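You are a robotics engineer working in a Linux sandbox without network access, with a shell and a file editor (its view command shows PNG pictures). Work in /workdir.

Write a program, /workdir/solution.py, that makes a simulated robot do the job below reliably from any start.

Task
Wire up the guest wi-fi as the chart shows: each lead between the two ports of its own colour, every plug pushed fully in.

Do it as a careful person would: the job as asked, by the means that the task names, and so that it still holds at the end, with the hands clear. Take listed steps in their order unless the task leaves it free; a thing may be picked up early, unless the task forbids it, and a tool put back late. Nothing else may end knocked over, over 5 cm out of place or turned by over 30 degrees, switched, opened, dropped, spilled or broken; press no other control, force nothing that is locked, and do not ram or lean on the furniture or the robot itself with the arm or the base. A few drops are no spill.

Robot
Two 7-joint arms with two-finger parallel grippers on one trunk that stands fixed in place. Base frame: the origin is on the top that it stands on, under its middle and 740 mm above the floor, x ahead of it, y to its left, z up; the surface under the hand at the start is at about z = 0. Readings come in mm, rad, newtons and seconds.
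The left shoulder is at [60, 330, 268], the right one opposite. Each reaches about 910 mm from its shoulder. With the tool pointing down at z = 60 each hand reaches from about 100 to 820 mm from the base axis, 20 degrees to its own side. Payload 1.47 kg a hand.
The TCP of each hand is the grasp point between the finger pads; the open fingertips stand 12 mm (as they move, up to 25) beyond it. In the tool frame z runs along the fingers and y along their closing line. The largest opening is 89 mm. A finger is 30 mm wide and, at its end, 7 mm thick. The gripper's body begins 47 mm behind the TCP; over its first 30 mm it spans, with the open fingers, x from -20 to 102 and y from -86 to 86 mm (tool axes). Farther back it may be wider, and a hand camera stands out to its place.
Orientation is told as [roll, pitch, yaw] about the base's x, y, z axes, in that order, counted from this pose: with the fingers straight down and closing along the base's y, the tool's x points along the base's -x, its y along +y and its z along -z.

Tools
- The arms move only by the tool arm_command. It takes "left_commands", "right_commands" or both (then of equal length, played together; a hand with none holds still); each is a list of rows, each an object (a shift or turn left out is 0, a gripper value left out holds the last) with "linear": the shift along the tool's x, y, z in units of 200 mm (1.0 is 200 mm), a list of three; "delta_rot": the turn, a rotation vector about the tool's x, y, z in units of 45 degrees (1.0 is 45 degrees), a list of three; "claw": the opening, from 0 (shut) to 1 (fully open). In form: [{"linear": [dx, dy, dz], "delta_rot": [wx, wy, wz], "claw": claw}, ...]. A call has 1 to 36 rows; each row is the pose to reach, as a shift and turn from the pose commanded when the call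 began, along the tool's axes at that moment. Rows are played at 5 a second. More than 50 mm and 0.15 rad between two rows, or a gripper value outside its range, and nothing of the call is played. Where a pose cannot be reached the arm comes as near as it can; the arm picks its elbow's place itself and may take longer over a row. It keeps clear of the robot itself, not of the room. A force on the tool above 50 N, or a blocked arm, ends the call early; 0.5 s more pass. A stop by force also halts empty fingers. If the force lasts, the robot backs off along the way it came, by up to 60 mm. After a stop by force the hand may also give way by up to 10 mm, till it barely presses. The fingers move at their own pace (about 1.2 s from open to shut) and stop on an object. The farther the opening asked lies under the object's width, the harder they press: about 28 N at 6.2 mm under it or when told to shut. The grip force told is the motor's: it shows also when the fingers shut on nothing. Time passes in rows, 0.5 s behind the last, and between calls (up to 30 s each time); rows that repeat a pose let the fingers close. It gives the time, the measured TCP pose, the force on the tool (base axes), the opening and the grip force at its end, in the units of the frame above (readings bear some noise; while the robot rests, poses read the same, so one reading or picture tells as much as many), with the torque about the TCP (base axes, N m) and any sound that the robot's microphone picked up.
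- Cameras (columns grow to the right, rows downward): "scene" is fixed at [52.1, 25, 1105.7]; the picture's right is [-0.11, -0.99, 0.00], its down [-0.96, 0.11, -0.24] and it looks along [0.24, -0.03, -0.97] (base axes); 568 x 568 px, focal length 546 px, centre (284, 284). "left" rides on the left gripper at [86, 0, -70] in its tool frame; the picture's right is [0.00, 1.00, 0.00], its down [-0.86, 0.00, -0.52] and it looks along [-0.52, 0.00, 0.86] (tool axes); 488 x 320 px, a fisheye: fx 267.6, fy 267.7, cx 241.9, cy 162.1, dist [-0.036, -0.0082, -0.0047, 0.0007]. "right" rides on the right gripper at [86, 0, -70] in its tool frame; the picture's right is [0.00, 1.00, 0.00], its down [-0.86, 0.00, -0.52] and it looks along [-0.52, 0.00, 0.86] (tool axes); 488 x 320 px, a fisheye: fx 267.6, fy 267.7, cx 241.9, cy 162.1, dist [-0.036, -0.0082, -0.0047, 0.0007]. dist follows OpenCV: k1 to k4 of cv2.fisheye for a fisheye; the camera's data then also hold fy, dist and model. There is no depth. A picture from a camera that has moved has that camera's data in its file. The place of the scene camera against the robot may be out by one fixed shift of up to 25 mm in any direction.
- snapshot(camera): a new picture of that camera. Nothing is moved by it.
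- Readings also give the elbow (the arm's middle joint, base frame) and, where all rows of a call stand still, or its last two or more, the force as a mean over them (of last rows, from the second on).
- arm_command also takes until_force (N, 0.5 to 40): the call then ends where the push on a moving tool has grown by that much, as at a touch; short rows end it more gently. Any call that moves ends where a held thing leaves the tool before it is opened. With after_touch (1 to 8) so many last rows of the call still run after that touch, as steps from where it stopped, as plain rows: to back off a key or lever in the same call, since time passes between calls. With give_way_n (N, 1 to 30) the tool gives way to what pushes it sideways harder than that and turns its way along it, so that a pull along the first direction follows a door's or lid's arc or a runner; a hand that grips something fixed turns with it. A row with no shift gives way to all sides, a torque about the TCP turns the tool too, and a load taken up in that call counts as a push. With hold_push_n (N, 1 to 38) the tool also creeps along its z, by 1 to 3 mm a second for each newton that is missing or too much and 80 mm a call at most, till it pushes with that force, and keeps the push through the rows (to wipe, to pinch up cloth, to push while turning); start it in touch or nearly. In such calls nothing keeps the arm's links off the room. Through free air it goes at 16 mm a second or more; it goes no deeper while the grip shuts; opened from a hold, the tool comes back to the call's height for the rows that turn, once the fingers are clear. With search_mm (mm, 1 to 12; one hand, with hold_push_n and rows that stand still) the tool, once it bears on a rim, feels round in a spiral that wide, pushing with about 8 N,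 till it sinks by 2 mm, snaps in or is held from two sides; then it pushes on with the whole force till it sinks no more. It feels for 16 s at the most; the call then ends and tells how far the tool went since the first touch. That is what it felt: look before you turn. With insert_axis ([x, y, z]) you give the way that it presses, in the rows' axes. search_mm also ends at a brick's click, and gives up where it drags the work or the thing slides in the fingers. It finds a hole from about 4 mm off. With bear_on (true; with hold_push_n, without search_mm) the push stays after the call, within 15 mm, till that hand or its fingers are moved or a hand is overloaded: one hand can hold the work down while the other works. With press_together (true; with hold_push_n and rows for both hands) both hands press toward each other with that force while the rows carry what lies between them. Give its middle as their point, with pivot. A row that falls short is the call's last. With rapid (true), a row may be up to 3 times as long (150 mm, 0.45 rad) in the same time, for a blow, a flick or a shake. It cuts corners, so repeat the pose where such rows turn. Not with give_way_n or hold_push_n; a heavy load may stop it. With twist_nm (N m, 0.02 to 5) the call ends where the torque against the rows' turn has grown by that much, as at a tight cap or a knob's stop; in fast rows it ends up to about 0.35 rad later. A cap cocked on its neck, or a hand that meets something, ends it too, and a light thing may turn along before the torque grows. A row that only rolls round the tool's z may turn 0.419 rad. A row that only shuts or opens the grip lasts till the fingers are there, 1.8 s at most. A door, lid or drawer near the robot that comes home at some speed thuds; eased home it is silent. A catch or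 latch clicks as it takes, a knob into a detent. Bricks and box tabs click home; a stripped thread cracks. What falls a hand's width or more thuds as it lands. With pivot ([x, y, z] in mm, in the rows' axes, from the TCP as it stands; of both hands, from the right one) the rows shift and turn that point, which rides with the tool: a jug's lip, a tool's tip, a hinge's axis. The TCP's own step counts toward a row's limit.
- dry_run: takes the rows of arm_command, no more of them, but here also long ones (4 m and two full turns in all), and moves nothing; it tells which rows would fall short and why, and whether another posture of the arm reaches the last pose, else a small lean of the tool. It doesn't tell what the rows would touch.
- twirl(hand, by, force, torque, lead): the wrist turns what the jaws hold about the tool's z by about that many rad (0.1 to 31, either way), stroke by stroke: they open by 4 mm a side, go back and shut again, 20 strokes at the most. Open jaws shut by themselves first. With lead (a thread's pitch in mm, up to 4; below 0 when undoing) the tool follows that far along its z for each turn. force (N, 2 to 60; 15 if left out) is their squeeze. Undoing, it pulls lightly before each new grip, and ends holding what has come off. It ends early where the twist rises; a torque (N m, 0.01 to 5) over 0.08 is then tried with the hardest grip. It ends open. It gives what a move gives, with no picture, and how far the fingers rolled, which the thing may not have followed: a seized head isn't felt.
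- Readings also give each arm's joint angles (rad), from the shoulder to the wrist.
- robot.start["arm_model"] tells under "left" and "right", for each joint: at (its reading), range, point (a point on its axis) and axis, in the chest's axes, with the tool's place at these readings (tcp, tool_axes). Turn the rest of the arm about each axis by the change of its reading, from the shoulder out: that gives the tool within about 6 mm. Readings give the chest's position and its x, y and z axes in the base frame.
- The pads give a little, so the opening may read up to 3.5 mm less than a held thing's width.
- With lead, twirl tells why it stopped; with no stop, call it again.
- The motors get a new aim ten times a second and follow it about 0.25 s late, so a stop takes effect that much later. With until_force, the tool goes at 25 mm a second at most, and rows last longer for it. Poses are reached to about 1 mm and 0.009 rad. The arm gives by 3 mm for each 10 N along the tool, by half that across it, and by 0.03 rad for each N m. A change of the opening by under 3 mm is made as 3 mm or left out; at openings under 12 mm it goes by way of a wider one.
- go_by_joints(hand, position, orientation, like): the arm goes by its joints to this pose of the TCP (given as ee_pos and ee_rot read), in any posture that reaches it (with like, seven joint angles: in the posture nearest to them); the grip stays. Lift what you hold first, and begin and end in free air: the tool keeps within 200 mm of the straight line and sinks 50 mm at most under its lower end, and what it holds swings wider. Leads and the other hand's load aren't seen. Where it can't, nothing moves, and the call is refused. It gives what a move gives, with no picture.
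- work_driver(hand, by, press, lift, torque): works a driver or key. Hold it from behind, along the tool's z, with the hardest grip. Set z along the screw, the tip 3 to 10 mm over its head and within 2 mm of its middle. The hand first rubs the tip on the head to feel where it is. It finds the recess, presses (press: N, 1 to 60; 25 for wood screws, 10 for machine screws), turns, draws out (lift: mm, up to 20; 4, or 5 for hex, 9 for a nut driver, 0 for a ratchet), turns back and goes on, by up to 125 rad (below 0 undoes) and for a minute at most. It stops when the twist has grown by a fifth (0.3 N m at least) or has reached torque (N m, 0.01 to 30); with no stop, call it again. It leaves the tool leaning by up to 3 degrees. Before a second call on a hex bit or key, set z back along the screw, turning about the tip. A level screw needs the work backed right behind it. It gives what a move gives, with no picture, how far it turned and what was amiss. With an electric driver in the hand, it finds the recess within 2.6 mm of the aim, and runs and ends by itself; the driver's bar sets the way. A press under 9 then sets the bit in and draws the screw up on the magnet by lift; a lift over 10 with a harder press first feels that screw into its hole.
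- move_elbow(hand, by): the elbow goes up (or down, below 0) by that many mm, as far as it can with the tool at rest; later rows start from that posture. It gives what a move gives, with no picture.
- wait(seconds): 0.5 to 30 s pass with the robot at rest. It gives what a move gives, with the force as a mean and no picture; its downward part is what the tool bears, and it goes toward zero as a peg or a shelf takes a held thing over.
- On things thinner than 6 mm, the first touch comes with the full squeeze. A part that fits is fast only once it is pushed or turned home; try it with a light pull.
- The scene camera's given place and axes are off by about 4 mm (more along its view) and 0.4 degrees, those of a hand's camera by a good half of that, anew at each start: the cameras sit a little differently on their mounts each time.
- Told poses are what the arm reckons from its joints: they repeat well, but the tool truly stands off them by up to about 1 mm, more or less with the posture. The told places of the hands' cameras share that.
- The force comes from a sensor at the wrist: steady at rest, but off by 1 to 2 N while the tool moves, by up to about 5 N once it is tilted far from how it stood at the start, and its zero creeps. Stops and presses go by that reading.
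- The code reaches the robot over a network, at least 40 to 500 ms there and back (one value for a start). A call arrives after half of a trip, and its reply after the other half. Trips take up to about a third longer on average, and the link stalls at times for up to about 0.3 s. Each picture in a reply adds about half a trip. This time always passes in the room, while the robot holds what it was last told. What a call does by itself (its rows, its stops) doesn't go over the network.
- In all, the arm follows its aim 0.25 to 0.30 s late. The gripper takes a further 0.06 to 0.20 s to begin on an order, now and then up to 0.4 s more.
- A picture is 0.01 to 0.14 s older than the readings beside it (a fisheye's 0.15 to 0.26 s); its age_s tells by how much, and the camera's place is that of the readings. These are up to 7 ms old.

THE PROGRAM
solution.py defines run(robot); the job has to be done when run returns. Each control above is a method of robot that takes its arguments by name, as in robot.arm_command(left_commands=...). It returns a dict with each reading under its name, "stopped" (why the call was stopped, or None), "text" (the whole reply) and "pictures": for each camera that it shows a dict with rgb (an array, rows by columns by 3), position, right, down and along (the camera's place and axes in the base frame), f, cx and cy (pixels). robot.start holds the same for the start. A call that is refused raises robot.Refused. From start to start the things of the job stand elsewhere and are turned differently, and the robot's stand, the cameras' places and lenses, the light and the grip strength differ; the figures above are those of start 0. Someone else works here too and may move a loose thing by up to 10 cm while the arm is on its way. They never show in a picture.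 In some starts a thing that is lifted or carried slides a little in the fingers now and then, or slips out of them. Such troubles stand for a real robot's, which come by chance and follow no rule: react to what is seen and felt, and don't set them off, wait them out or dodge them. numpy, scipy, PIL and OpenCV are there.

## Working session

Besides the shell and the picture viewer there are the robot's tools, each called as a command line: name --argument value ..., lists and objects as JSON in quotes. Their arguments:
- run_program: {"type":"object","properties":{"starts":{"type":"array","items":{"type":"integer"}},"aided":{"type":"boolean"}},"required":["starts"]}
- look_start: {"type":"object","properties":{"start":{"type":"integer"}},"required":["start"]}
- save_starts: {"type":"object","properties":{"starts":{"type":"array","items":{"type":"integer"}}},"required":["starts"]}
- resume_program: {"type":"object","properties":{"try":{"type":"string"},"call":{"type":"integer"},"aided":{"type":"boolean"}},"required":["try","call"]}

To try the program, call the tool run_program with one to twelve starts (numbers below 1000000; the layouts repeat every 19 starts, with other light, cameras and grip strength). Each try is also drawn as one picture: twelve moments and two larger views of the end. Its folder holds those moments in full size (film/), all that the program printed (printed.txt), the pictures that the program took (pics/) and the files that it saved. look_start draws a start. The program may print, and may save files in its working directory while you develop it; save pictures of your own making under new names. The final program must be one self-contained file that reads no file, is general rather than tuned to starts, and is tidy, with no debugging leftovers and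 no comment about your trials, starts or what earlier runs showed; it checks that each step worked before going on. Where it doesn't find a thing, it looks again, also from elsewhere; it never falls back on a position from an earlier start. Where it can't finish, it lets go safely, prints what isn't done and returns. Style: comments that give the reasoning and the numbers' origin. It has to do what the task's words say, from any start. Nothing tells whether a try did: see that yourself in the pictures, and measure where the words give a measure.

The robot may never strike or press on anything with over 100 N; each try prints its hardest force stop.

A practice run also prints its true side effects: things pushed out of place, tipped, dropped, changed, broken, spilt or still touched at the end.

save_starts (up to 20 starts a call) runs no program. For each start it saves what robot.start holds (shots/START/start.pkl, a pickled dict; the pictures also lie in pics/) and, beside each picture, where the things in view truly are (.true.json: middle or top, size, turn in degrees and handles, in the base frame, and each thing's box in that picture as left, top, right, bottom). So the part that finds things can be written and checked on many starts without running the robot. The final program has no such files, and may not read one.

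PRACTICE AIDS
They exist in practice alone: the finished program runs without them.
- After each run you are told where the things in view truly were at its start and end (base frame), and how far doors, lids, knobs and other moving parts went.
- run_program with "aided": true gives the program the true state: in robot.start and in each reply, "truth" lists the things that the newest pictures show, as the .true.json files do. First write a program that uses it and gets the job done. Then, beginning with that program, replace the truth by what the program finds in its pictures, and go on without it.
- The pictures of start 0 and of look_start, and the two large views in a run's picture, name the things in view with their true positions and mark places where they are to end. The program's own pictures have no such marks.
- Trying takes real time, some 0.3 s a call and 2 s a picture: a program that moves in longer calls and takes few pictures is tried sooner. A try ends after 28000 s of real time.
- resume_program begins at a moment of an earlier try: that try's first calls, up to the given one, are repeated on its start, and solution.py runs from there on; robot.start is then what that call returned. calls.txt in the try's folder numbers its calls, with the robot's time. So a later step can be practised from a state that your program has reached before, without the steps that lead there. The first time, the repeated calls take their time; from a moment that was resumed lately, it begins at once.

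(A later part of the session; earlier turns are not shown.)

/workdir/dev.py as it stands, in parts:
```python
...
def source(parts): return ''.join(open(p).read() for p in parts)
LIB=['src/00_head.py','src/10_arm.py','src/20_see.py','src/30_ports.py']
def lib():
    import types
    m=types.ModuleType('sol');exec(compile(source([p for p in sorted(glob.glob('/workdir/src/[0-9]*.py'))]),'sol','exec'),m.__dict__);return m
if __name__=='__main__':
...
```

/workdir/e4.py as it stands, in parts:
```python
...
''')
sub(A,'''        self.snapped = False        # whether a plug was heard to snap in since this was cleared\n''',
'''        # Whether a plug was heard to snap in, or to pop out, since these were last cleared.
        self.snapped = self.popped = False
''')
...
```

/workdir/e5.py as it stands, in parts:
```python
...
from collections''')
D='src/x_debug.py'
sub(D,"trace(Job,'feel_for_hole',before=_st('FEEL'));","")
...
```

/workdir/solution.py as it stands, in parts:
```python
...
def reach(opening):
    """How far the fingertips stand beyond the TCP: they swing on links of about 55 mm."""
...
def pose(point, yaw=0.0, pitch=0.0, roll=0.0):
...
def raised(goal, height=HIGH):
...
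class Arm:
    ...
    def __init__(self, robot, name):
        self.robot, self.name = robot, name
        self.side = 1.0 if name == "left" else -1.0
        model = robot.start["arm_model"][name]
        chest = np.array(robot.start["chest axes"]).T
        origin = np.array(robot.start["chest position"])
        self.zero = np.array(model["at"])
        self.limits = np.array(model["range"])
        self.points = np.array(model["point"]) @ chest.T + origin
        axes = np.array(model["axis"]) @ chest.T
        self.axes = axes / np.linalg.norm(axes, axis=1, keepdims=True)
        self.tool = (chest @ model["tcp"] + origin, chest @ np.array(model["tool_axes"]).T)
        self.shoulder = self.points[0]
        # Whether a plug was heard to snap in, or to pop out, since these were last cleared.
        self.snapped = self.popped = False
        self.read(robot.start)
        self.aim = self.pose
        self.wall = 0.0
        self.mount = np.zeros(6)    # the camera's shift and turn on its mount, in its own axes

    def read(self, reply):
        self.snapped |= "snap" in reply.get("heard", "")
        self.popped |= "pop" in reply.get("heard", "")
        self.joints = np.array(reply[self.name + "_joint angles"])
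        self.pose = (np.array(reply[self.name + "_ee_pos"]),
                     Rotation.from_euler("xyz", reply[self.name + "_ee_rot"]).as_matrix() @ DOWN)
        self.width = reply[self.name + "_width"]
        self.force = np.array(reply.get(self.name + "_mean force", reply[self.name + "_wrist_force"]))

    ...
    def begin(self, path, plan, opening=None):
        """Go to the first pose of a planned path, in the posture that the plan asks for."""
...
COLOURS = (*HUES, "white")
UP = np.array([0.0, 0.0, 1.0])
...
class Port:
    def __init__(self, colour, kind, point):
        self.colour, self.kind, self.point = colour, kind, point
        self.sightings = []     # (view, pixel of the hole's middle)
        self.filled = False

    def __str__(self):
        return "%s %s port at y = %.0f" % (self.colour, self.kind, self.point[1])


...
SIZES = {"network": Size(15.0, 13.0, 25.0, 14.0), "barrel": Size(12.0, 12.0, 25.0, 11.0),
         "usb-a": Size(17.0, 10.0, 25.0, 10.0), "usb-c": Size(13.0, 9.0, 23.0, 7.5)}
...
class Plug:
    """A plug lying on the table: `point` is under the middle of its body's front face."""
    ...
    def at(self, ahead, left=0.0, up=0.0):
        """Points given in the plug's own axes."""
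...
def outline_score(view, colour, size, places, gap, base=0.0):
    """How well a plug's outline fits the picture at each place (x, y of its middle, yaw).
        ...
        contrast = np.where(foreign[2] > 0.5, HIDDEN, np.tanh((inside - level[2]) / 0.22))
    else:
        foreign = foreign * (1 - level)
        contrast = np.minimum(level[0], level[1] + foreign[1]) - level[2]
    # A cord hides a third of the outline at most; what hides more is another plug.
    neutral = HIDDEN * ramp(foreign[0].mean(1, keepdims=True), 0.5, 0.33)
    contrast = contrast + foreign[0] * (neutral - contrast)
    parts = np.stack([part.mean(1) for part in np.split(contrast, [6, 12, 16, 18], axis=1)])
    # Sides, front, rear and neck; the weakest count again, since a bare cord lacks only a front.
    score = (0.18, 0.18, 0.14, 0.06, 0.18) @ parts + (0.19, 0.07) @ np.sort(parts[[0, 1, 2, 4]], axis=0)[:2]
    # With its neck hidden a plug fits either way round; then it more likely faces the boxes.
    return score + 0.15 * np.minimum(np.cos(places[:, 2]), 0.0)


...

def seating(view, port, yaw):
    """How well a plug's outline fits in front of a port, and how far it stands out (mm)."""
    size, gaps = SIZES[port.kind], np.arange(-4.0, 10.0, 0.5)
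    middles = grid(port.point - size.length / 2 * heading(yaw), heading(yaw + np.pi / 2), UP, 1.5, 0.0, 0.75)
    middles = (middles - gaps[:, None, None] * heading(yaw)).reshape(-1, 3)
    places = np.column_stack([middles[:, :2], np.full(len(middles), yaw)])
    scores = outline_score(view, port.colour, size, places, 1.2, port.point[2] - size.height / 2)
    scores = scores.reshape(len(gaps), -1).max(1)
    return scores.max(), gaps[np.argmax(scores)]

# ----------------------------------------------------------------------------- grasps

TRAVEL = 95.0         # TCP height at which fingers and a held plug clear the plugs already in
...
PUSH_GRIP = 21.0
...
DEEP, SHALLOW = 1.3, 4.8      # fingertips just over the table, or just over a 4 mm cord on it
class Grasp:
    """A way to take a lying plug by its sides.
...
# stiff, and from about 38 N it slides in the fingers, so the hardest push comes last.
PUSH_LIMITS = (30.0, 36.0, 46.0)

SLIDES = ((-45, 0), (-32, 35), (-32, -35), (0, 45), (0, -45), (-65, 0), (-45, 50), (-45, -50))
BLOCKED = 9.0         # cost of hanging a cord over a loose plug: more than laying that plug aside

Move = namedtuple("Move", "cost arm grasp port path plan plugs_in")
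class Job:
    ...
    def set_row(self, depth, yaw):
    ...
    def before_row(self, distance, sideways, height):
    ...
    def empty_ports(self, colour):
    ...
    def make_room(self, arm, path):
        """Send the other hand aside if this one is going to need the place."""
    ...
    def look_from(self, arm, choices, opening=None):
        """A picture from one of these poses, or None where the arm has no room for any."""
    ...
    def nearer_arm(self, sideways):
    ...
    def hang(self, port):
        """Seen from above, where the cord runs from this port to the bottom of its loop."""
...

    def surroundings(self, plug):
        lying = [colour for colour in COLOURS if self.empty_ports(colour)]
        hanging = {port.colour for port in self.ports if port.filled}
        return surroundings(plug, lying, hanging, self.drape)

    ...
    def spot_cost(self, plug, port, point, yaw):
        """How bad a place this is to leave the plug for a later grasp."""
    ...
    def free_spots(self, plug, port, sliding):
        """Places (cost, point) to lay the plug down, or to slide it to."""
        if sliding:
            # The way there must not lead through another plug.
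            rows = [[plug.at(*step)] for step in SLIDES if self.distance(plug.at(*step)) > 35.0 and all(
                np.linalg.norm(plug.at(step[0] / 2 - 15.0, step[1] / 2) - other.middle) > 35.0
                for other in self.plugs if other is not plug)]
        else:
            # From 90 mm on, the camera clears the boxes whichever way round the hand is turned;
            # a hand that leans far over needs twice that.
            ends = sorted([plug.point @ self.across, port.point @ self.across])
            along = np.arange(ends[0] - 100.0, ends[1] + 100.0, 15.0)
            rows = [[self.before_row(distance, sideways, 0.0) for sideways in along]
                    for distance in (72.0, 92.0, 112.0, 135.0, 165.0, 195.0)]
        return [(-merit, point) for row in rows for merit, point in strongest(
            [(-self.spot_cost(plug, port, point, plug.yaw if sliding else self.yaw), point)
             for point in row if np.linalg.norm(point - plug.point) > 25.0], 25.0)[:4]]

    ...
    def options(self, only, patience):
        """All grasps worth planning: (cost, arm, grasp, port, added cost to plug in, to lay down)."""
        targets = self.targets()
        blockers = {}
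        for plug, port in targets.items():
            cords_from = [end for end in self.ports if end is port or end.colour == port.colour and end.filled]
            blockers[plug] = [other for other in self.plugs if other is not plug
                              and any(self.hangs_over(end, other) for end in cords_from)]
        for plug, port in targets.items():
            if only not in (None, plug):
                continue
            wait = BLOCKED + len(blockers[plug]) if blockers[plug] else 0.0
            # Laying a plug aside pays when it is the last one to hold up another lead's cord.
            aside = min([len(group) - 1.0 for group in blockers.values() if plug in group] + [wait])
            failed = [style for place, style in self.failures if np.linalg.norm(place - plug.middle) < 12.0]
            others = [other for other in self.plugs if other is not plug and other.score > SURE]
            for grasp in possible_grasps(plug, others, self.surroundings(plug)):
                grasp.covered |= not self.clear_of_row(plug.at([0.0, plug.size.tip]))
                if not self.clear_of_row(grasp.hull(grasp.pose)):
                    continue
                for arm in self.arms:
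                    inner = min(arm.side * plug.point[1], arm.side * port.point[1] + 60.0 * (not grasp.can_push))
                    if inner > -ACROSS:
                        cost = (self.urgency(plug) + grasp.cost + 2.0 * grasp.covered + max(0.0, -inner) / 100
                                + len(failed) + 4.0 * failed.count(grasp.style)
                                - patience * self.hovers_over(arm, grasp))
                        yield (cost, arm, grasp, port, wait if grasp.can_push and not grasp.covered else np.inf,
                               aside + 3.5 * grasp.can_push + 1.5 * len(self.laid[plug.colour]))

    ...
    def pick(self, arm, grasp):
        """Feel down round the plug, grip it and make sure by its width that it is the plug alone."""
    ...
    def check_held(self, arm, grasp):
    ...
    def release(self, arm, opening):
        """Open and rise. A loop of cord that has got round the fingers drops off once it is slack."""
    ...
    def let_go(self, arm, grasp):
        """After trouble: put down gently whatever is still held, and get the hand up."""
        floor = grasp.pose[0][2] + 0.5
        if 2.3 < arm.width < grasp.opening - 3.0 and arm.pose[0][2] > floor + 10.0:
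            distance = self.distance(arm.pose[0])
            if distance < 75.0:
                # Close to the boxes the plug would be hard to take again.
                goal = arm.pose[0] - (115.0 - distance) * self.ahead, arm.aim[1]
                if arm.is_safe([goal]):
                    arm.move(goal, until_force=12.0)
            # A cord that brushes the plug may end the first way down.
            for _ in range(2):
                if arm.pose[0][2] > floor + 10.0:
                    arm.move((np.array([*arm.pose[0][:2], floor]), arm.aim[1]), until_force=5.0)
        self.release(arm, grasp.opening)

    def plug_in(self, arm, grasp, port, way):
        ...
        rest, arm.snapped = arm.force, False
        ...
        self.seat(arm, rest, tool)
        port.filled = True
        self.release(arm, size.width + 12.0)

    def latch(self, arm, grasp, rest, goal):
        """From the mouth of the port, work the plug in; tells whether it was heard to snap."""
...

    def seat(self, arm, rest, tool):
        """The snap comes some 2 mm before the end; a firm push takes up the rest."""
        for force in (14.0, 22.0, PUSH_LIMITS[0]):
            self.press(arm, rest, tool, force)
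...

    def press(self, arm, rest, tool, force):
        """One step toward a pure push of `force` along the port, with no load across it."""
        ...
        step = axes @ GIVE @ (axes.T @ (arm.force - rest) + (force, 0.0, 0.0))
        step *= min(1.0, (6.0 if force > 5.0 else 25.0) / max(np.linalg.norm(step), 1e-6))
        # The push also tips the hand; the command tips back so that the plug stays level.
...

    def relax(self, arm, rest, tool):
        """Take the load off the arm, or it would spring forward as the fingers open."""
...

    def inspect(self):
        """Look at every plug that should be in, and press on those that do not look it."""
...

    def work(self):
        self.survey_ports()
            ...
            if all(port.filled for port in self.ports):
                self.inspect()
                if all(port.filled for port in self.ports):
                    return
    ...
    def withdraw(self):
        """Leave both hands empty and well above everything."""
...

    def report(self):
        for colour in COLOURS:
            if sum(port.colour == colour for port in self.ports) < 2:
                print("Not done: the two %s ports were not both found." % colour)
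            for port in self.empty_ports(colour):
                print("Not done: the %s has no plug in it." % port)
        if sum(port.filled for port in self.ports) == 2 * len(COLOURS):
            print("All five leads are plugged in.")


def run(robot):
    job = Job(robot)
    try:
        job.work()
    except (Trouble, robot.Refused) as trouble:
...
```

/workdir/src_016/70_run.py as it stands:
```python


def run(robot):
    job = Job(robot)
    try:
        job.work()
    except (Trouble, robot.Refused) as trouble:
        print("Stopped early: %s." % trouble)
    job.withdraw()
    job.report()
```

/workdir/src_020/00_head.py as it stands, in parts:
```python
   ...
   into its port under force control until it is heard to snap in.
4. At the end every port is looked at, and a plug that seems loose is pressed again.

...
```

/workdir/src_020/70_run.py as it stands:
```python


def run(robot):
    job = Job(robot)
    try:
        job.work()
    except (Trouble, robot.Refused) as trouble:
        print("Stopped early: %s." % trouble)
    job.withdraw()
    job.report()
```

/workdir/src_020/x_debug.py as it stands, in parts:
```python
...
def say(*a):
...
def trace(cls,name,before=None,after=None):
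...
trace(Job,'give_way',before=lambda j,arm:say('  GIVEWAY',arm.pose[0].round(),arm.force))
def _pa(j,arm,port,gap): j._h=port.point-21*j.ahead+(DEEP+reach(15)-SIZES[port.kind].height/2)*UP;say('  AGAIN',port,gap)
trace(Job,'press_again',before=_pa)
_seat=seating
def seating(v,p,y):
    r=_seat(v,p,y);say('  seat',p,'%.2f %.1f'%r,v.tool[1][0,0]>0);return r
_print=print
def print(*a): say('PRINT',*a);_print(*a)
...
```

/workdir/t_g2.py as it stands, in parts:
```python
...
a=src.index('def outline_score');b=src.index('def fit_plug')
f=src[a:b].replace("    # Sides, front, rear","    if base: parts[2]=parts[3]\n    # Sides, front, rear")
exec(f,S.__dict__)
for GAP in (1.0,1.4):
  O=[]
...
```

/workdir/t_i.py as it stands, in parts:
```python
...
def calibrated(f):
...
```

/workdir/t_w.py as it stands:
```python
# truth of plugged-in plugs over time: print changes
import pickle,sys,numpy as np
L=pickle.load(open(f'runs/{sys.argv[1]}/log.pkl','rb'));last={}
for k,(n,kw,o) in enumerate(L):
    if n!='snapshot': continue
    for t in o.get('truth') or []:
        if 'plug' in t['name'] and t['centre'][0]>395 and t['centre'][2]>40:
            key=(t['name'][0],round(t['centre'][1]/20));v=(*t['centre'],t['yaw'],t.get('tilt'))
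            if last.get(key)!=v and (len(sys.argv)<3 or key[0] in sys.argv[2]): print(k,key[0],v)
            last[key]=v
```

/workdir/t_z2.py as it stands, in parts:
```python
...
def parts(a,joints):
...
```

```bash
cd /workdir; cat ed.py; cat > e8.py <<'E'
from ed import *
R='src/70_run.py'
H='src/00_head.py'
import re
def sub(f,a,b):
    s=open(f).read();assert s.count(a)==1,(f,a,s.count(a));open(f,'w').write(s.replace(a,b))
def span(f,a,b,new):
    s=open(f).read();i=s.index(a);k=s.index(b,i) if b else len(s);open(f,'w').write(s[:i]+new+s[k:])
import glob
def where(text):
    fs=[f for f in glob.glob('src/[0-9]*.py') if text in open(f).read()];assert len(fs)==1,(text,fs);return fs[0]
def rep(a,b): sub(where(a),a,b)
rep("4. At the end every port is looked at, and a plug that seems loose is pressed again.",
    "4. At the end every plug is looked at. One that stands out or askew, or was heard to pop,\n   is pressed again and checked again.")
rep("""        # Whether a plug was heard to snap in, or to pop out, since these were last cleared.
        self.snapped = self.popped = False
""","""        self.snapped = False        # whether a plug was heard to snap in since this was cleared
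        self.latched = 0            # how many were heard to snap in, less those that popped out
""")
rep("""        self.snapped |= "snap" in reply.get("heard", "")
        self.popped |= "pop" in reply.get("heard", "")
""","""        heard = reply.get("heard", "")
        self.snapped |= "snap" in heard
        self.latched += heard.count("snap") - heard.count("pop")
""")
rep("""        self.filled = False

    def __str__""","""        self.filled = False
        self.gap = 0.0          # how far its plug was last seen to stand out
        self.doubt = 0.0        # over 1 where the plug does not look fully in

    def __str__""")
rep("""    # Sides, front, rear and neck;""","""    if base:
        parts[2] = parts[3]     # up in a port, the front blends into the plate of the same colour
    # Sides, front, rear and neck;""")
span(where("def seating("),"def seating(",None,'''def seating(view, port, yaw):
    """How well a plug's outline fits in front of a port, how far it stands out and how far askew."""
    size = SIZES[port.kind]
    gaps, skews, shifts = (values.ravel() for values in np.meshgrid(
        np.linspace(-4.0, 9.0, 27), np.linspace(-0.36, 0.36, 19), np.linspace(-2.25, 2.25, 7)))
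    middles = complex(*port.point[:2]) + np.exp(1j * yaw) * (1j * shifts - (gaps + size.length / 2) * np.exp(1j * skews))
    scores = outline_score(view, port.colour, size, np.column_stack([middles.real, middles.imag, yaw + skews]),
                           1.0, port.point[2] - size.height / 2)
    best = np.argmax(scores)
    return scores[best], gaps[best], skews[best]

''')
rep("""    def surroundings(self, plug):
        lying""",'''    def encloses(self, colour, point):
        """Whether this lead's loop, once it is finished, runs round a point on the table."""
        halves = [self.hang(port)[:, :2] for port in self.ports if port.colour == colour]
        loop = np.concatenate([halves[0], halves[-1][::-1]]).astype(np.float32)
        return cv2.pointPolygonTest(loop, (float(point[0]), float(point[1])), False) > 0

    def surroundings(self, plug):
        lying''')
rep('''        """Places (cost, point) to lay the plug down, or to slide it to."""
        if sliding:''','''        """Places (cost, point) to lay the plug down, or to slide it to."""
        # Lifted out of a finished loop, the plug would drag that loop along and lever its plugs loose.
        loops = [] if sliding else [colour for colour in {end.colour for end in self.ports}
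                                    if not self.empty_ports(colour) and self.encloses(colour, plug.middle)]

        def cost(point):
            return (self.spot_cost(plug, port, point, plug.yaw if sliding else self.yaw)
                    + BLOCKED * sum(not self.encloses(colour, point - 30.0 * self.ahead) for colour in loops))

        if sliding:''')
rep('''            [(-self.spot_cost(plug, port, point, plug.yaw if sliding else self.yaw), point)
             for point in row if np.linalg.norm(point - plug.point) > 25.0], 25.0)[:4]]''',
'''            [(-cost(point), point) for point in row if np.linalg.norm(point - plug.point) > 25.0], 25.0)[:4]]''')
rep("""            failed = [style for place""","""            # A loop is better finished after the plugs inside it, but that is not worth a second grasp.
            wait += 2.5 * (len(self.empty_ports(plug.colour)) == 1 and any(
                self.encloses(plug.colour, other.middle) for other in self.plugs if other is not plug))
            failed = [style for place""")
rep('''    def seat(self, arm, rest, tool):
        """The snap comes some 2 mm before the end; a firm push takes up the rest."""
        for force in (14.0, 22.0, PUSH_LIMITS[0]):''','''    def seat(self, arm, rest, tool, limit=PUSH_LIMITS[0]):
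        """The snap comes some 2 mm before the end; a firm push takes up the rest."""
        for force in (*np.arange(14.0, limit, 8.0), limit):''')
span(where("    def inspect(self)"),"    def inspect(self)","    def work(self)",'''    def inspect(self, ports, leeway=1.0):
        """Look at the plugs in these ports and note how much doubt there is that they are fully in."""
        for arm in self.arms:
            unseen = sorted((port for port in ports if port.filled and self.nearer_arm(port.point[1]) is arm),
                            key=lambda port: arm.side * port.point[1])
            while unseen:
                group = [port for port in unseen if np.linalg.norm(port.point - unseen[0].point) < 110.0]
                unseen = unseen[len(group):]
                sideways = np.mean([port.point for port in group], 0) @ self.across
                # Only a camera nearly straight over a plug shows how far it stands out.
                view = self.look_from(arm, [pose(self.before_row(distance, sideways, 150.0), self.yaw + yaw, lean)
                                            for distance, yaw, lean in ((-30.0, 0.0, 0.2), (95.0, np.pi, 0.1),
                                                                        (-10.0, 0.0, 0.1))], 28.0)
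                for port in group if view else ():
                    score, gap, skew = seating(view, port, self.yaw)
                    # A seated plug reads within 2 mm and 0.1 rad of its place, and fits by over 0.65.
                    port.doubt = max(gap / 2.2 / leeway, abs(skew) / 0.1 / leeway, (1.0 - score) / 0.45)
                    port.gap = max(gap, 0.0) * (score > 0.55)

    def some_unlatched(self):
        """Whether a plug was heard to pop out and not to snap in again; the sound does not tell which."""
        return sum(arm.latched for arm in self.arms) < sum(port.filled for port in self.ports)

    def secure(self):
        """Check all plugs, and press on those that do not look or sound fully in until they do."""
        self.inspect(self.ports)
        for limit in PUSH_LIMITS:
            ranked = sorted((port for port in self.ports if port.filled), key=lambda port: -port.doubt)
            pressed = []
            for port in [port for port in ranked if port.doubt > 1.0] or ranked:
                if port.doubt > 1.0 or self.some_unlatched():
                    self.press_again(port, limit if self.some_unlatched() else PUSH_LIMITS[0])
                    pressed.append(port)
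            # What is left of a small gap after a firm push is more likely an error of the reading.
            self.inspect(pressed, leeway=1.6)

    def press_again(self, port, limit):
        """Take hold of a plug in its port and push; where there is none, the port counts as empty."""
        arm = self.nearer_arm(port.point[1])
        point = port.point - port.gap * self.ahead - SIZES[port.kind].height / 2 * UP
        plug = Plug(port.colour, port.kind, point, self.yaw, 1.0, None)
        for flip in (False, True):
            # The fingers open wide and go deep, as a loose plug may stand askew or droop.
            grasp = Grasp(plug, PUSH_GRIP, -4.0, 24.0, 0.0, 0.0, flip)
            path = [raised(grasp.pose, 130.0), grasp.pose, (grasp.pose[0] + 20.0 * self.ahead, grasp.pose[1])]
            plan = arm.plan(path)
            if plan:
                self.make_room(arm, path)
                arm.begin(path, plan, grasp.opening)
                try:
                    self.pick(arm, grasp)
                    rest = arm.force
                    # A loose plug spends the first push on its way to the latch.
                    for _ in range(2):
                        self.seat(arm, rest, grasp.pose[1], limit)
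                except Trouble as trouble:
                    print("%s plug: %s" % (port.colour, trouble))
                    port.filled = arm.width > 8.0       # anything thinner is no plug
                return self.release(arm, plug.size.width + 12.0)

''')
rep("""                self.inspect()
""","""                self.secure()
""")
span(where("    def report(self)"),"    def report(self)","def run(robot)",'''    def report(self):
        faults = ["the two %s ports were not both found" % colour for colour in COLOURS
                  if sum(port.colour == colour for port in self.ports) < 2]
        faults += ["the %s has no plug in it" % port for port in self.ports if not port.filled]
        faults += ["the plug in the %s does not look fully in" % port for port in self.ports
                   if port.filled and port.doubt > 1.0]
        faults += ["a plug was heard to pop out and not to snap in again"] * self.some_unlatched()
        for fault in faults:
            print("Not done: %s." % fault)
        if not faults:
            print("All five leads are plugged in.")


''')
sub('src/x_debug.py',"def _pa(j,arm,port,gap): j._h=port.point-21*j.ahead+(DEEP+reach(15)-SIZES[port.kind].height/2)*UP;say('  AGAIN',port,gap)","def _pa(j,port,limit): j._h=port.point-21*j.ahead+(-4+reach(15)-SIZES[port.kind].height/2)*UP;say('  AGAIN',port,port.gap,'doubt %.1f'%port.doubt,limit)")
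sub('src/x_debug.py',"'%.2f %.1f'%r","'%.2f %.1f %.2f'%r")
E
python3 e8.py; python3 dev.py; awk 'length>120' solution.py; grep -n "def seating" -A14 solution.py; grep -n "popped" solution.py
```

```text
def sub(f,a,b,n=1):
    s=open(f).read();assert s.count(a)>=1,(f,a);open(f,'w').write(s.replace(a,b) if n==0 else s.replace(a,b,n))
def between(f,a,b,new):
    """replace from start of a up to (not including) b"""
    s=open(f).read();i=s.index(a);k=s.index(b,i+1) if b else len(s);open(f,'w').write(s[:i]+new+s[k:])
A,SEE,P,PL,G,J='src/10_arm.py','src/20_see.py','src/30_ports.py','src/40_plugs.py','src/50_grasp.py','src/60_job.py'
    middles = complex(*port.point[:2]) + np.exp(1j * yaw) * (1j * shifts - (gaps + size.length / 2) * np.exp(1j * skews))
755:def seating(view, port, yaw):
756-    """How well a plug's outline fits in front of a port, how far it stands out and how far askew."""
757-    size = SIZES[port.kind]
758-    gaps, skews, shifts = (values.ravel() for values in np.meshgrid(
759-        np.linspace(-4.0, 9.0, 27), np.linspace(-0.36, 0.36, 19), np.linspace(-2.25, 2.25, 7)))
760-    middles = complex(*port.point[:2]) + np.exp(1j * yaw) * (1j * shifts - (gaps + size.length / 2) * np.exp(1j * skews))
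761-    scores = outline_score(view, port.colour, size, np.column_stack([middles.real, middles.imag, yaw + skews]),
762-                           1.0, port.point[2] - size.height / 2)
763-    best = np.argmax(scores)
764-    return scores[best], gaps[best], skews[best]
765-
766-
767-# ----------------------------------------------------------------------------- grasps
768-
769-TRAVEL = 95.0         # TCP height at which fingers and a held plug clear the plugs already in
116:        self.latched = 0            # how many were heard to snap in, less those that popped outTraceback (most recent call last):
  File "/workdir/e8.py", line 144, in <module>
    span(where("    def report(self)"),"    def report(self)","def run(robot)",'''    def report(self):
    ~~~~^^^^^^^^^^^^^^^^^^^^^^^^^^^^^^^^^^^^^^^^^^^^^^^^^^^^^^^^^^^^^^^^^^^^^^^^^^^^^^^^^^^^^^^^^^^^^^^
            faults = ["the two %s ports were not both found" % colour for colour in COLOURS
            ^^^^^^^^^^^^^^^^^^^^^^^^^^^^^^^^^^^^^^^^^^^^^^^^^^^^^^^^^^^^^^^^^^^^^^^^^^^^^^^
    ...<10 lines>...
    
    
    ''')
    ^^^^
  File "/workdir/e8.py", line 8, in span
    s=open(f).read();i=s.index(a);k=s.index(b,i) if b else len(s);open(f,'w').write(s[:i]+new+s[k:])
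                                    ~~~~~~~^^^^^
ValueError: substring not found
```

```bash
cd /workdir; cat > e9.py <<'E'
src=open('e8.py').read()
exec(src[:src.index('rep("4. At')])
span(where("    def report(self)"),"    def report(self)",None,'''    def report(self):
        faults = ["the two %s ports were not both found" % colour for colour in COLOURS
                  if sum(port.colour == colour for port in self.ports) < 2]
        faults += ["the %s has no plug in it" % port for port in self.ports if not port.filled]
        faults += ["the plug in the %s does not look fully in" % port for port in self.ports
                   if port.filled and port.doubt > 1.0]
        if self.some_unlatched():
            faults.append("a plug was heard to pop out and not to snap in again")
        for fault in faults:
            print("Not done: %s." % fault)
        if not faults:
            print("All five leads are plugged in.")
''')
rep("""    middles = complex(*port.point[:2]) + np.exp(1j * yaw) * (1j * shifts - (gaps + size.length / 2) * np.exp(1j * skews))
""","""    offsets = 1j * shifts - (gaps + size.length / 2) * np.exp(1j * skews)
    middles = complex(*port.point[:2]) + np.exp(1j * yaw) * offsets
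""")
rep("""    return scores[best], gaps[best], skews[best]

""","""    return scores[best], gaps[best], skews[best]
""")
rep("""                self.make_room(arm, path)
                arm.begin(path, plan, grasp.opening)
                try:
""","""                try:
                    self.make_room(arm, path)
                    arm.begin(path, plan, grasp.opening)
""")
rep("""        port.filled = True
""","""        port.filled, port.doubt = True, 0.0
""")
exec(src[src.index("sub('src/x_debug.py'"):])
E
python3 e9.py; python3 dev.py; awk 'length>120' solution.py; tail -32 solution.py
cat > mk_resume.py <<'E'
# harness: known calibration, then only the final check
from t_i import *
j,V,L=calibrated('runs/021_start57018/log.pkl');st=L[0][2]
open('src/x_resume.py','w').write('''
def _run(robot):
    robot.start={**%r,**robot.start}
    j=Job(robot)
    for a,m,w in zip(j.arms,%r,%r): a.mount,a.wall=np.array(m),w
    j.ports=[Port(c,k,np.array(p)) for c,k,p in %r];j.set_row(%r,%r)
    for p in j.ports: p.filled=True
    j.arms[0].latched=%s;j.arms[1].latched=0
    j.secure();j.withdraw();j.report()
'''%({k:st[k] for k in('arm_model','chest axes','chest position')},[a.mount.tolist() for a in j.arms],[float(a.wall) for a in j.arms],[(p.colour,p.kind,p.point.tolist()) for p in j.ports],float(j.face),float(j.yaw),sys.argv[1]))
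E
python3 mk_resume.py 9; python3 dev.py src/x_debug.py src/x_resume.py; sed -n 275,285p runs/021_start57018/calls.txt
```

```text
    def withdraw(self):
        """Leave both hands empty and well above everything."""
        for arm in self.arms:
            if arm.width < 20.0:
                arm.grip(28.0)
            for height in (230.0, 190.0, 150.0):
                if arm.is_safe([raised(arm.aim, height)]):
                    arm.move(raised(arm.aim, height), until_force=15.0)
                    break

    def report(self):
        faults = ["the two %s ports were not both found" % colour for colour in COLOURS
                  if sum(port.colour == colour for port in self.ports) < 2]
        faults += ["the %s has no plug in it" % port for port in self.ports if not port.filled]
        faults += ["the plug in the %s does not look fully in" % port for port in self.ports
                   if port.filled and port.doubt > 1.0]
        if self.some_unlatched():
            faults.append("a plug was heard to pop out and not to snap in again")
        for fault in faults:
            print("Not done: %s." % fault)
        if not faults:
            print("All five leads are plugged in.")


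def run(robot):
    job = Job(robot)
    try:
        job.work()
    except (Trouble, robot.Refused) as trouble:
        print("Stopped early: %s." % trouble)
    job.withdraw()
    job.report()
275 593.6 s arm_command
276 595.0 s arm_command
277 596.4 s arm_command
278 599.6 s arm_command
279 601.2 s arm_command
280 601.5 s snapshot
281 603.5 s arm_command
282 607.1 s arm_command
283 607.4 s snapshot
284 614.4 s arm_command
285 618.4 s arm_command
```

resume_program --try "021_start57018" --call 279 --aided true

```text
start 57018: the program ran to its end; ended at 774 s after 101 calls; force stops 0; side effects: none; picture: runs/022_start57018/film.png
truly, at the start (base frame, mm): green lead middle [226.0, 341.0, 3.0]; green plug middle [287.0, 439.0, 7.0], turned -64.0 degrees; green plug middle [341.0, 332.0, 7.0], turned -63.0 degrees; yellow lead middle [202.0, 248.0, 4.0]; yellow plug middle [315.0, 275.0, 7.0], turned -107.0 degrees; yellow plug middle [275.0, 156.0, 7.0], turned -114.0 degrees; blue lead middle [225.0, 8.0, 3.0]; blue plug middle [319.0, 92.0, 7.0], turned -83.0 degrees; blue plug middle [337.0, -47.0, 7.0], turned -83.0 degrees; red lead middle [205.0, -223.0, 3.0]; red plug middle [283.0, -113.0, 6.0], turned -72.0 degrees; red plug middle [333.0, -265.0, 6.0], turned -72.0 degrees; white lead middle [267.0, -404.0, 3.0]; white plug middle [359.0, -326.0, 5.0], turned -83.0 degrees; white plug middle [376.0, -455.0, 5.0], turned -83.0 degrees
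truly, at the end (base frame, mm): green lead middle [311.0, 330.0, 31.0]; green plug middle [408.0, 380.0, 50.0], turned -90.0 degrees; green plug middle [408.0, 280.0, 50.0], turned -90.0 degrees; yellow lead middle [311.0, 151.0, 32.0]; yellow plug middle [408.0, 200.0, 50.0], turned -91.0 degrees; yellow plug middle [408.0, 100.0, 50.0], turned -90.0 degrees; blue lead middle [309.0, -54.0, 28.0]; blue plug middle [408.0, 25.0, 50.0], turned -90.0 degrees; blue plug middle [408.0, -135.0, 50.0], turned -91.0 degrees; red lead middle [315.0, -170.0, 22.0]; red plug middle [406.0, -45.0, 50.0], turned -89.0 degrees; red plug middle [407.0, -295.0, 50.0], turned -91.0 degrees; white lead middle [318.0, -264.0, 22.0]; white plug middle [402.0, -195.0, 42.0], turned -88.0 degrees; white plug middle [406.0, -375.0, 50.0], turned -90.0 degrees
Not done: the plug in the white usb-c port at y = -195 does not look fully in.
Not done: a plug was heard to pop out and not to snap in again.
```

```bash
cd /workdir; cut -c1-150 runs/022_start57018/notes.txt; python3 t_w.py 022_start57018 w
```

```text
3 606   seat blue network port at y = 24 0.97 -1.0 0.00 True
3 606   seat yellow network port at y = 99 0.92 -1.5 0.00 True
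5 609   seat yellow network port at y = 199 0.93 -1.0 -0.04 True
5 609   seat green network port at y = 279 0.96 -1.0 0.04 True
7 611   seat green network port at y = 379 0.95 -1.5 0.00 True
10 615   seat red barrel port at y = -45 0.73 1.0 0.04 False
10 615   seat blue network port at y = -135 0.91 0.5 -0.04 False
14 620   seat white usb-c port at y = -195 0.98 6.5 0.16 False
14 620   seat red barrel port at y = -295 0.72 1.0 -0.04 False
18 626   seat white usb-a port at y = -375 0.96 2.5 -0.12 True
18 626   AGAIN white usb-c port at y = -195 6.5 doubt 3.0 30.0
23 637   picked w 13.1 dz -0.1
23 637    press 14.0 [-6.7  0.4 -0. ] F [-0.4 -1.2 -0.2] rot [ 0.  0. -2.] w 13.1
24 638    press 22.0 [-5.7  0.3  0.5] F [-8.2 -0.8 -0.6] rot [-3. 12. -1.] w 13.1
25 640    press 30.0 [-5.  -0.1  0.4] F [-16.2  -0.3  -0.9] rot [-7. 17.  5.] w 13.1
26 641    press 1.0 [-4.6 -0.5  0.2] F [-23.2   0.7  -4.5] rot [-2. 15.  8.] w 13.1
27 642    press 1.0 [-5.3  0.  -0.8] F [-7.5 -2.8 -0.3] rot [  9. -24.  -9.] w 13.1
28 644    relaxed  [-5.1  0.1 -0.5] F [-1.9 -3.2 -0.3] rot [ -3. -14.  -6.] w 13.1
28 644    press 14.0 [-5.1  0.1 -0.5] F [-1.9 -3.2 -0.3] rot [ -3. -14.  -6.] w 13.1
29 645    press 22.0 [-4.7 -0.3  0.1] F [-8.8 -2.4 -0.8] rot [-0.  9.  5.] w 13.1
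30 646    press 30.0 [-4.4 -0.2  0.2] F [-18.2   0.2  -1.7] rot [-3. 14.  5.] w 13.1
31 648    press 1.0 [-3.2 -0.1 -0.6] F [-24.5   0.5  -3.2] rot [-0. 21.  6.] w 13.1
32 649    press 1.0 [-4.1  0.1 -1.9] F [-6.9 -2.1 -0.4] rot [  5. -30. -11.] w 13.1
33 651    relaxed  [-3.9  0.1 -1.5] F [-2.  -3.7 -0.3] rot [  1. -14.  -6.] w 13.1
35 656   AGAIN white usb-a port at y = -375 2.5 doubt 1.2 30.0
40 670   picked w 17.3 dz -0.1
40 670    press 14.0 [-3.5  0.  -0.1] F [ 0.  -1.9 -0.4] rot [ 0.  2. -9.] w 17.3
41 671    press 22.0 [-3.3 -0.4  0.2] F [-11.2  -3.2   2. ] rot [ 0. 12. -1.] w 17.3
42 673    press 30.0 [-2.3 -0.8  0.3] F [-17.2  -2.7  -0.4] rot [ 0. 17. -1.] w 17.3
43 674    press 1.0 [-2.2 -1.   0.2] F [-25.6  -4.5  -0.4] rot [ 1. 14. -1.] w 16.8
44 675    press 1.0 [-3.  -0.9 -0.4] F [-5.4 -3.6 -2.9] rot [ -3. -23.   3.] w 16.8
45 677    relaxed  [-2.9 -1.  -0.3] F [-1.7 -1.8 -0.3] rot [  5. -15.   1.] w 16.8
45 677    press 14.0 [-2.9 -1.  -0.3] F [-1.7 -1.8 -0.3] rot [  5. -15.   1.] w 16.8
46 678    press 22.0 [-2.4 -0.8  0.2] F [-12.   -0.4  -0.1] rot [-4.  9.  1.] w 16.8
47 680    press 30.0 [-2.1 -0.9  0.4] F [-20.3  -2.   -0.3] rot [ 2. 16.  1.] w 16.8
48 681    press 1.0 [-2.1 -0.9  0.3] F [-29.8  -1.2   0.1] rot [ 2. 16.  1.] w 16.8
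49 682    press 1.0 [-3.1 -0.9 -0.7] F [-3.3 -1.9 -4.2] rot [ -2. -28.   0.] w 16.8
50 684    relaxed  [-2.9 -0.8 -0.5] F [-2.2 -1.   0.2] rot [ -4. -21.  -1.] w 16.8
54 695   seat white usb-c port at y = -195 0.95 4.0 0.00 True
56 697   seat white usb-a port at y = -375 0.95 2.0 -0.08 True
56 697   AGAIN white usb-c port at y = -195 4.0 doubt 1.1 36.0
61 708   picked w 13.1 dz -0.7
61 708    press 14.0 [-4.2 -0.3 -0.6] F [-0.  -0.2 -0.5] rot [-2.  0.  1.] w 13.1
62 710    press 22.0 [-3.9 -0.4 -0.2] F [-6.5  2.5 -3.5] rot [-3. 12.  5.] w 13.1
63 711    press 30.0 [-3.4 -0.3 -0.3] F [-18.5   1.4   0.8] rot [-0. 16.  5.] w 13.1
64 713    press 36.0 [-3.1 -0.2 -0.4] F [-24.9   2.1  -2.5] rot [-4. 19. -1.] w 13.1
65 714    press 1.0 [-1.6 -0.5 -0.5] F [-29.7   1.9  -5. ] rot [-0. 19.  3.] w 13.1
66 716    press 1.0 [-2.5 -0.1 -2.2] F [-7.5 -1.2 -3.2] rot [  5. -38. -12.] w 13.1
67 717    relaxed  [-2.4 -0.2 -2. ] F [-2.3 -2.7 -0.2] rot [  2. -24.  -8.] w 13.1
67 717    press 14.0 [-2.4 -0.2 -2. ] F [-2.3 -2.7 -0.2] rot [  2. -24.  -8.] w 13.1
68 718    press 22.0 [-1.9 -0.6 -1.1] F [-12.4  -1.5   2. ] rot [2. 4. 3.] w 13.1
69 720    press 30.0 [-1.6 -0.6 -0.8] F [-18.2  -0.4  -0.6] rot [-2. 16.  5.] w 13.1
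70 721    press 36.0 [-1.3 -0.3 -1. ] F [-27.7   1.6  -1.9] rot [-5. 16.  6.] w 13.1
71 723    press 1.0 [-0.7 -0.5 -1.6] F [-31.1   1.9  -4.9] rot [-2. 14.  3.] w 13.1
72 724    press 1.0 [-1.6 -0.1 -2.9] F [-7.2 -1.8 -0.2] rot [ 11. -38.  -9.] w 13.1
73 725    relaxed  [-1.5  0.  -2.6] F [-1.9 -2.6 -0.3] rot [ -3. -23.  -8.] w 13.1
77 731   seat white usb-c port at y = -195 0.98 6.5 0.00 False
77 731   AGAIN white usb-c port at y = -195 6.5 doubt 1.8 46.0
80 738   picked w 12.8 dz -0.1
80 738    press 14.0 [-6.4 -0.2 -0. ] F [-0.4 -0.1 -0.1] rot [ 2. -0. -2.] w 12.8
81 740    press 22.0 [-6.  -0.4  0.3] F [-8.6  1.2  0. ] rot [-2. 10.  1.] w 12.8
82 741    press 30.0 [-5.3 -0.4  0.2] F [-17.7   1.4  -0.3] rot [-5. 21. 10.] w 12.8
83 743    press 38.0 [-4.6 -0.6 -0.2] F [-23.3   2.2  -4.8] rot [ 0. 19.  2.] w 13.1
84 744    press 46.0 [ 0.3 -0.1  0.7] F [-23.3   2.6  -6.6] rot [-3.  5.  0.] w 12.8
85 746    press 1.0 [6.2 0.  2.1] F [-24.2   1.6  -6.8] rot [-0. -2.  1.] w 12.8
86 747    press 1.0 [5.7 0.1 1.6] F [-6.9 -2.4  0.3] rot [  5. -35.  -9.] w 13.1
87 748    relaxed  [5.6 0.2 1.8] F [-0.5 -2.2 -2.3] rot [  2. -15.  -9.] w 13.1
87 748    press 14.0 [5.6 0.2 1.8] F [-0.5 -2.2 -2.3] rot [  2. -15.  -9.] w 13.1
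88 750    press 22.0 [6.4 0.9 2.3] F [-11.2  -1.3   0.6] rot [-2.  7.  1.] w 13.1
89 751    press 30.0 [6.7 0.8 2.5] F [-21.7   0.6   1.7] rot [-3. 18.  3.] w 12.8
90 752    press 38.0 [6.7 0.7 2.5] F [-24.8   1.6  -4.5] rot [ 2. 12.  3.] w 12.8
91 754    press 46.0 [6.8 0.7 2.4] F [-40.   -0.9   5.6] rot [-2. 12.  3.] w 12.8
92 755    press 1.0 [6.8 0.7 2.4] F [-39.    3.4   2. ] rot [-2. 12.  5.] w 12.8
93 757    press 1.0 [6.  0.8 1.8] F [-13.4  -1.5  -5.4] rot [  5. -30.  -8.] w 13.1
94 758    press 1.0 [6.  0.8 1.8] F [-3.8 -2.6  0.2] rot [  3. -26.  -8.] w 13.1
95 760    relaxed  [5.4 0.9 2. ] F [-0.  -1.2 -0.5] rot [  2. -10.   1.] w 13.1
99 766   seat white usb-c port at y = -195 0.98 7.0 0.08 False
101 774 PRINT Not done: the plug in the white usb-c port at y = -195 does not look fully in.
101 774 PRINT Not done: a plug was heard to pop out and not to snap in again.
3 w (402.0, -196.0, 43.0, -87.0, 116)
3 w (406.0, -374.0, 50.0, -94.0, 91)
54 w (403.0, -196.0, 43.0, -88.0, 118)
54 w (406.0, -375.0, 50.0, -90.0, 92)
77 w (403.0, -196.0, 42.0, -88.0, 121)
99 w (402.0, -195.0, 42.0, -88.0, 121)
```

```bash
cd /workdir; cat > e10.py <<'E'
src=open('e8.py').read()
exec(src[:src.index('rep("4. At')])
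rep("""4. At the end every plug is looked at. One that stands out or askew, or was heard to pop,
   is pressed again and checked again.""","""4. At the end every plug is looked at. One that stands out or askew, or was heard to pop,
   is pressed again or, failing that, drawn out and plugged in afresh.""")
rep('''    def seat(self, arm, rest, tool, limit=PUSH_LIMITS[0]):
        """The snap comes some 2 mm before the end; a firm push takes up the rest."""
        for force in (*np.arange(14.0, limit, 8.0), limit):''','''    def seat(self, arm, rest, tool):
        """The snap comes some 2 mm before the end; a firm push takes up the rest."""
        for force in (14.0, 22.0, PUSH_LIMITS[0]):''')
rep("(6.0 if force > 5.0 else 25.0)","(6.0 if abs(force) > 5.0 else 25.0)")
rep("""        floor = grasp.pose[0][2] + 0.5
""","""        floor = grasp.pose[0][2] - grasp.plug.point[2] + 0.5
""")
rep("""        self.doubt = 0.0        # over 1 where the plug does not look fully in
""","""        self.doubt = 0.0        # over 1 where the plug does not look fully in
        self.redone = False     # whether its plug has been drawn out again
""")
rep("""PUSH_LIMITS = (30.0, 36.0, 46.0)

""","""PUSH_LIMITS = (30.0, 36.0, 46.0)
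# The light pull draws out a plug that is not latched; the firm one is as much as the fingers hold.
LIGHT_PULL, FIRM_PULL = 8.0, 32.0

""")
span(where("    def secure(self)"),"    def secure(self)","    def work(self)",'''    def secure(self):
        """Check all plugs, and see to those that do not look or sound fully in."""
        self.inspect(self.ports)
        for last_resort in (False, True):
            ranked = sorted((port for port in self.ports if port.filled), key=lambda port: -port.doubt)
            tried = []
            for port in [port for port in ranked if port.doubt > 1.0] or ranked:
                if port.doubt > 1.0 or self.some_unlatched():
                    firm = last_resort and port.doubt > 1.0 and not port.redone
                    self.retake(port, FIRM_PULL if firm else LIGHT_PULL * self.some_unlatched())
                    tried.append(port)
            # What is left of a small gap after a firm push is more likely an error of the reading.
            self.inspect(tried, leeway=1.6)

    def retake(self, port, pull):
        """Take hold of a plug in its port. If it comes out with this pull, lay it down; else push it home.

        A plug that has come loose droops and jams, so it goes in better from the table.
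        """
        arm = self.nearer_arm(port.point[1])
        point = port.point - port.gap * self.ahead - SIZES[port.kind].height / 2 * UP
        plug = Plug(port.colour, port.kind, point, self.yaw, 1.0, None)
        for flip in (False, True):
            # The fingers open wide, as the plug may stand askew.
            grasp = Grasp(plug, PUSH_GRIP, DEEP, 24.0, 0.0, 0.0, flip)
            place, tool = grasp.pose
            path = [raised(grasp.pose, 130.0), grasp.pose,
                    *((place + shift * self.ahead, tool) for shift in (20.0, -35.0))]
            plan = arm.plan(path)
            if plan:
                try:
                    self.make_room(arm, path)
                    arm.begin(path, plan, grasp.opening)
                    self.pick(arm, grasp)
                    rest = arm.force
                    if pull and self.draw_out(arm, grasp, rest, pull):
                        port.filled, port.redone = False, True
                        return self.let_go(arm, grasp)
                    # A loose plug spends the first push on its way home.
                    for _ in range(2):
                        self.seat(arm, rest, tool)
                except Trouble as trouble:
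                    print("%s plug: %s" % (port.colour, trouble))
                    port.filled = arm.width > 2.3       # less than the cord, so nothing is there
                return self.release(arm, plug.size.width + 12.0)

    def draw_out(self, arm, grasp, rest, pull):
        """Pull on a held plug with at most this force; tells whether it came out of its port."""
        start, tool = grasp.pose
        for _ in range(8):
            self.press(arm, rest, tool, -pull)
            self.check_held(arm, grasp)
            if (start - arm.pose[0]) @ self.ahead > grasp.plug.size.tip + 4.0:
                return True
        self.relax(arm, rest, tool)
        return False

''')
sub('src/x_debug.py',"def _pa(j,port,limit): j._h=port.point-21*j.ahead+(-4+reach(15)","def _pa(j,port,limit): j._h=port.point-21*j.ahead+(DEEP+reach(15)")
sub('src/x_debug.py',"trace(Job,'press_again'","trace(Job,'retake'")
sub('mk_resume.py',"j.secure();j.withdraw()","j.survey_ports=lambda:None;j.work();j.withdraw()")
E
python3 e10.py; python3 mk_resume.py 9; python3 dev.py; awk 'length>120' solution.py; python3 dev.py src/x_debug.py src/x_resume.py
```

```text
(no output)
```

resume_program --try "021_start57018" --call 279 --aided true

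```text
start 57018: the program ran to its end; ended at 822 s after 118 calls; force stops 0; side effects: none; picture: runs/023_start57018/film.png
truly, at the start (base frame, mm): green lead middle [226.0, 341.0, 3.0]; green plug middle [287.0, 439.0, 7.0], turned -64.0 degrees; green plug middle [341.0, 332.0, 7.0], turned -63.0 degrees; yellow lead middle [202.0, 248.0, 4.0]; yellow plug middle [315.0, 275.0, 7.0], turned -107.0 degrees; yellow plug middle [275.0, 156.0, 7.0], turned -114.0 degrees; blue lead middle [225.0, 8.0, 3.0]; blue plug middle [319.0, 92.0, 7.0], turned -83.0 degrees; blue plug middle [337.0, -47.0, 7.0], turned -83.0 degrees; red lead middle [205.0, -223.0, 3.0]; red plug middle [283.0, -113.0, 6.0], turned -72.0 degrees; red plug middle [333.0, -265.0, 6.0], turned -72.0 degrees; white lead middle [267.0, -404.0, 3.0]; white plug middle [359.0, -326.0, 5.0], turned -83.0 degrees; white plug middle [376.0, -455.0, 5.0], turned -83.0 degrees
truly, at the end (base frame, mm): green lead middle [311.0, 330.0, 31.0]; green plug middle [408.0, 380.0, 50.0], turned -90.0 degrees; green plug middle [408.0, 280.0, 50.0], turned -90.0 degrees; yellow lead middle [311.0, 151.0, 32.0]; yellow plug middle [408.0, 200.0, 50.0], turned -91.0 degrees; yellow plug middle [408.0, 100.0, 50.0], turned -90.0 degrees; blue lead middle [309.0, -54.0, 28.0]; blue plug middle [408.0, 25.0, 50.0], turned -90.0 degrees; blue plug middle [408.0, -135.0, 50.0], turned -91.0 degrees; red lead middle [315.0, -170.0, 23.0]; red plug middle [406.0, -45.0, 49.0], turned -89.0 degrees; red plug middle [407.0, -295.0, 50.0], turned -91.0 degrees; white lead middle [316.0, -263.0, 38.0]; white plug middle [406.0, -195.0, 51.0], turned -90.0 degrees; white plug middle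 [406.0, -375.0, 50.0], turned -90.0 degrees
white plug: the fingers closed to 9.6 mm, which is not its width
white plug: the fingers closed to 0.0 mm, which is not its width
All five leads are plugged in.
```

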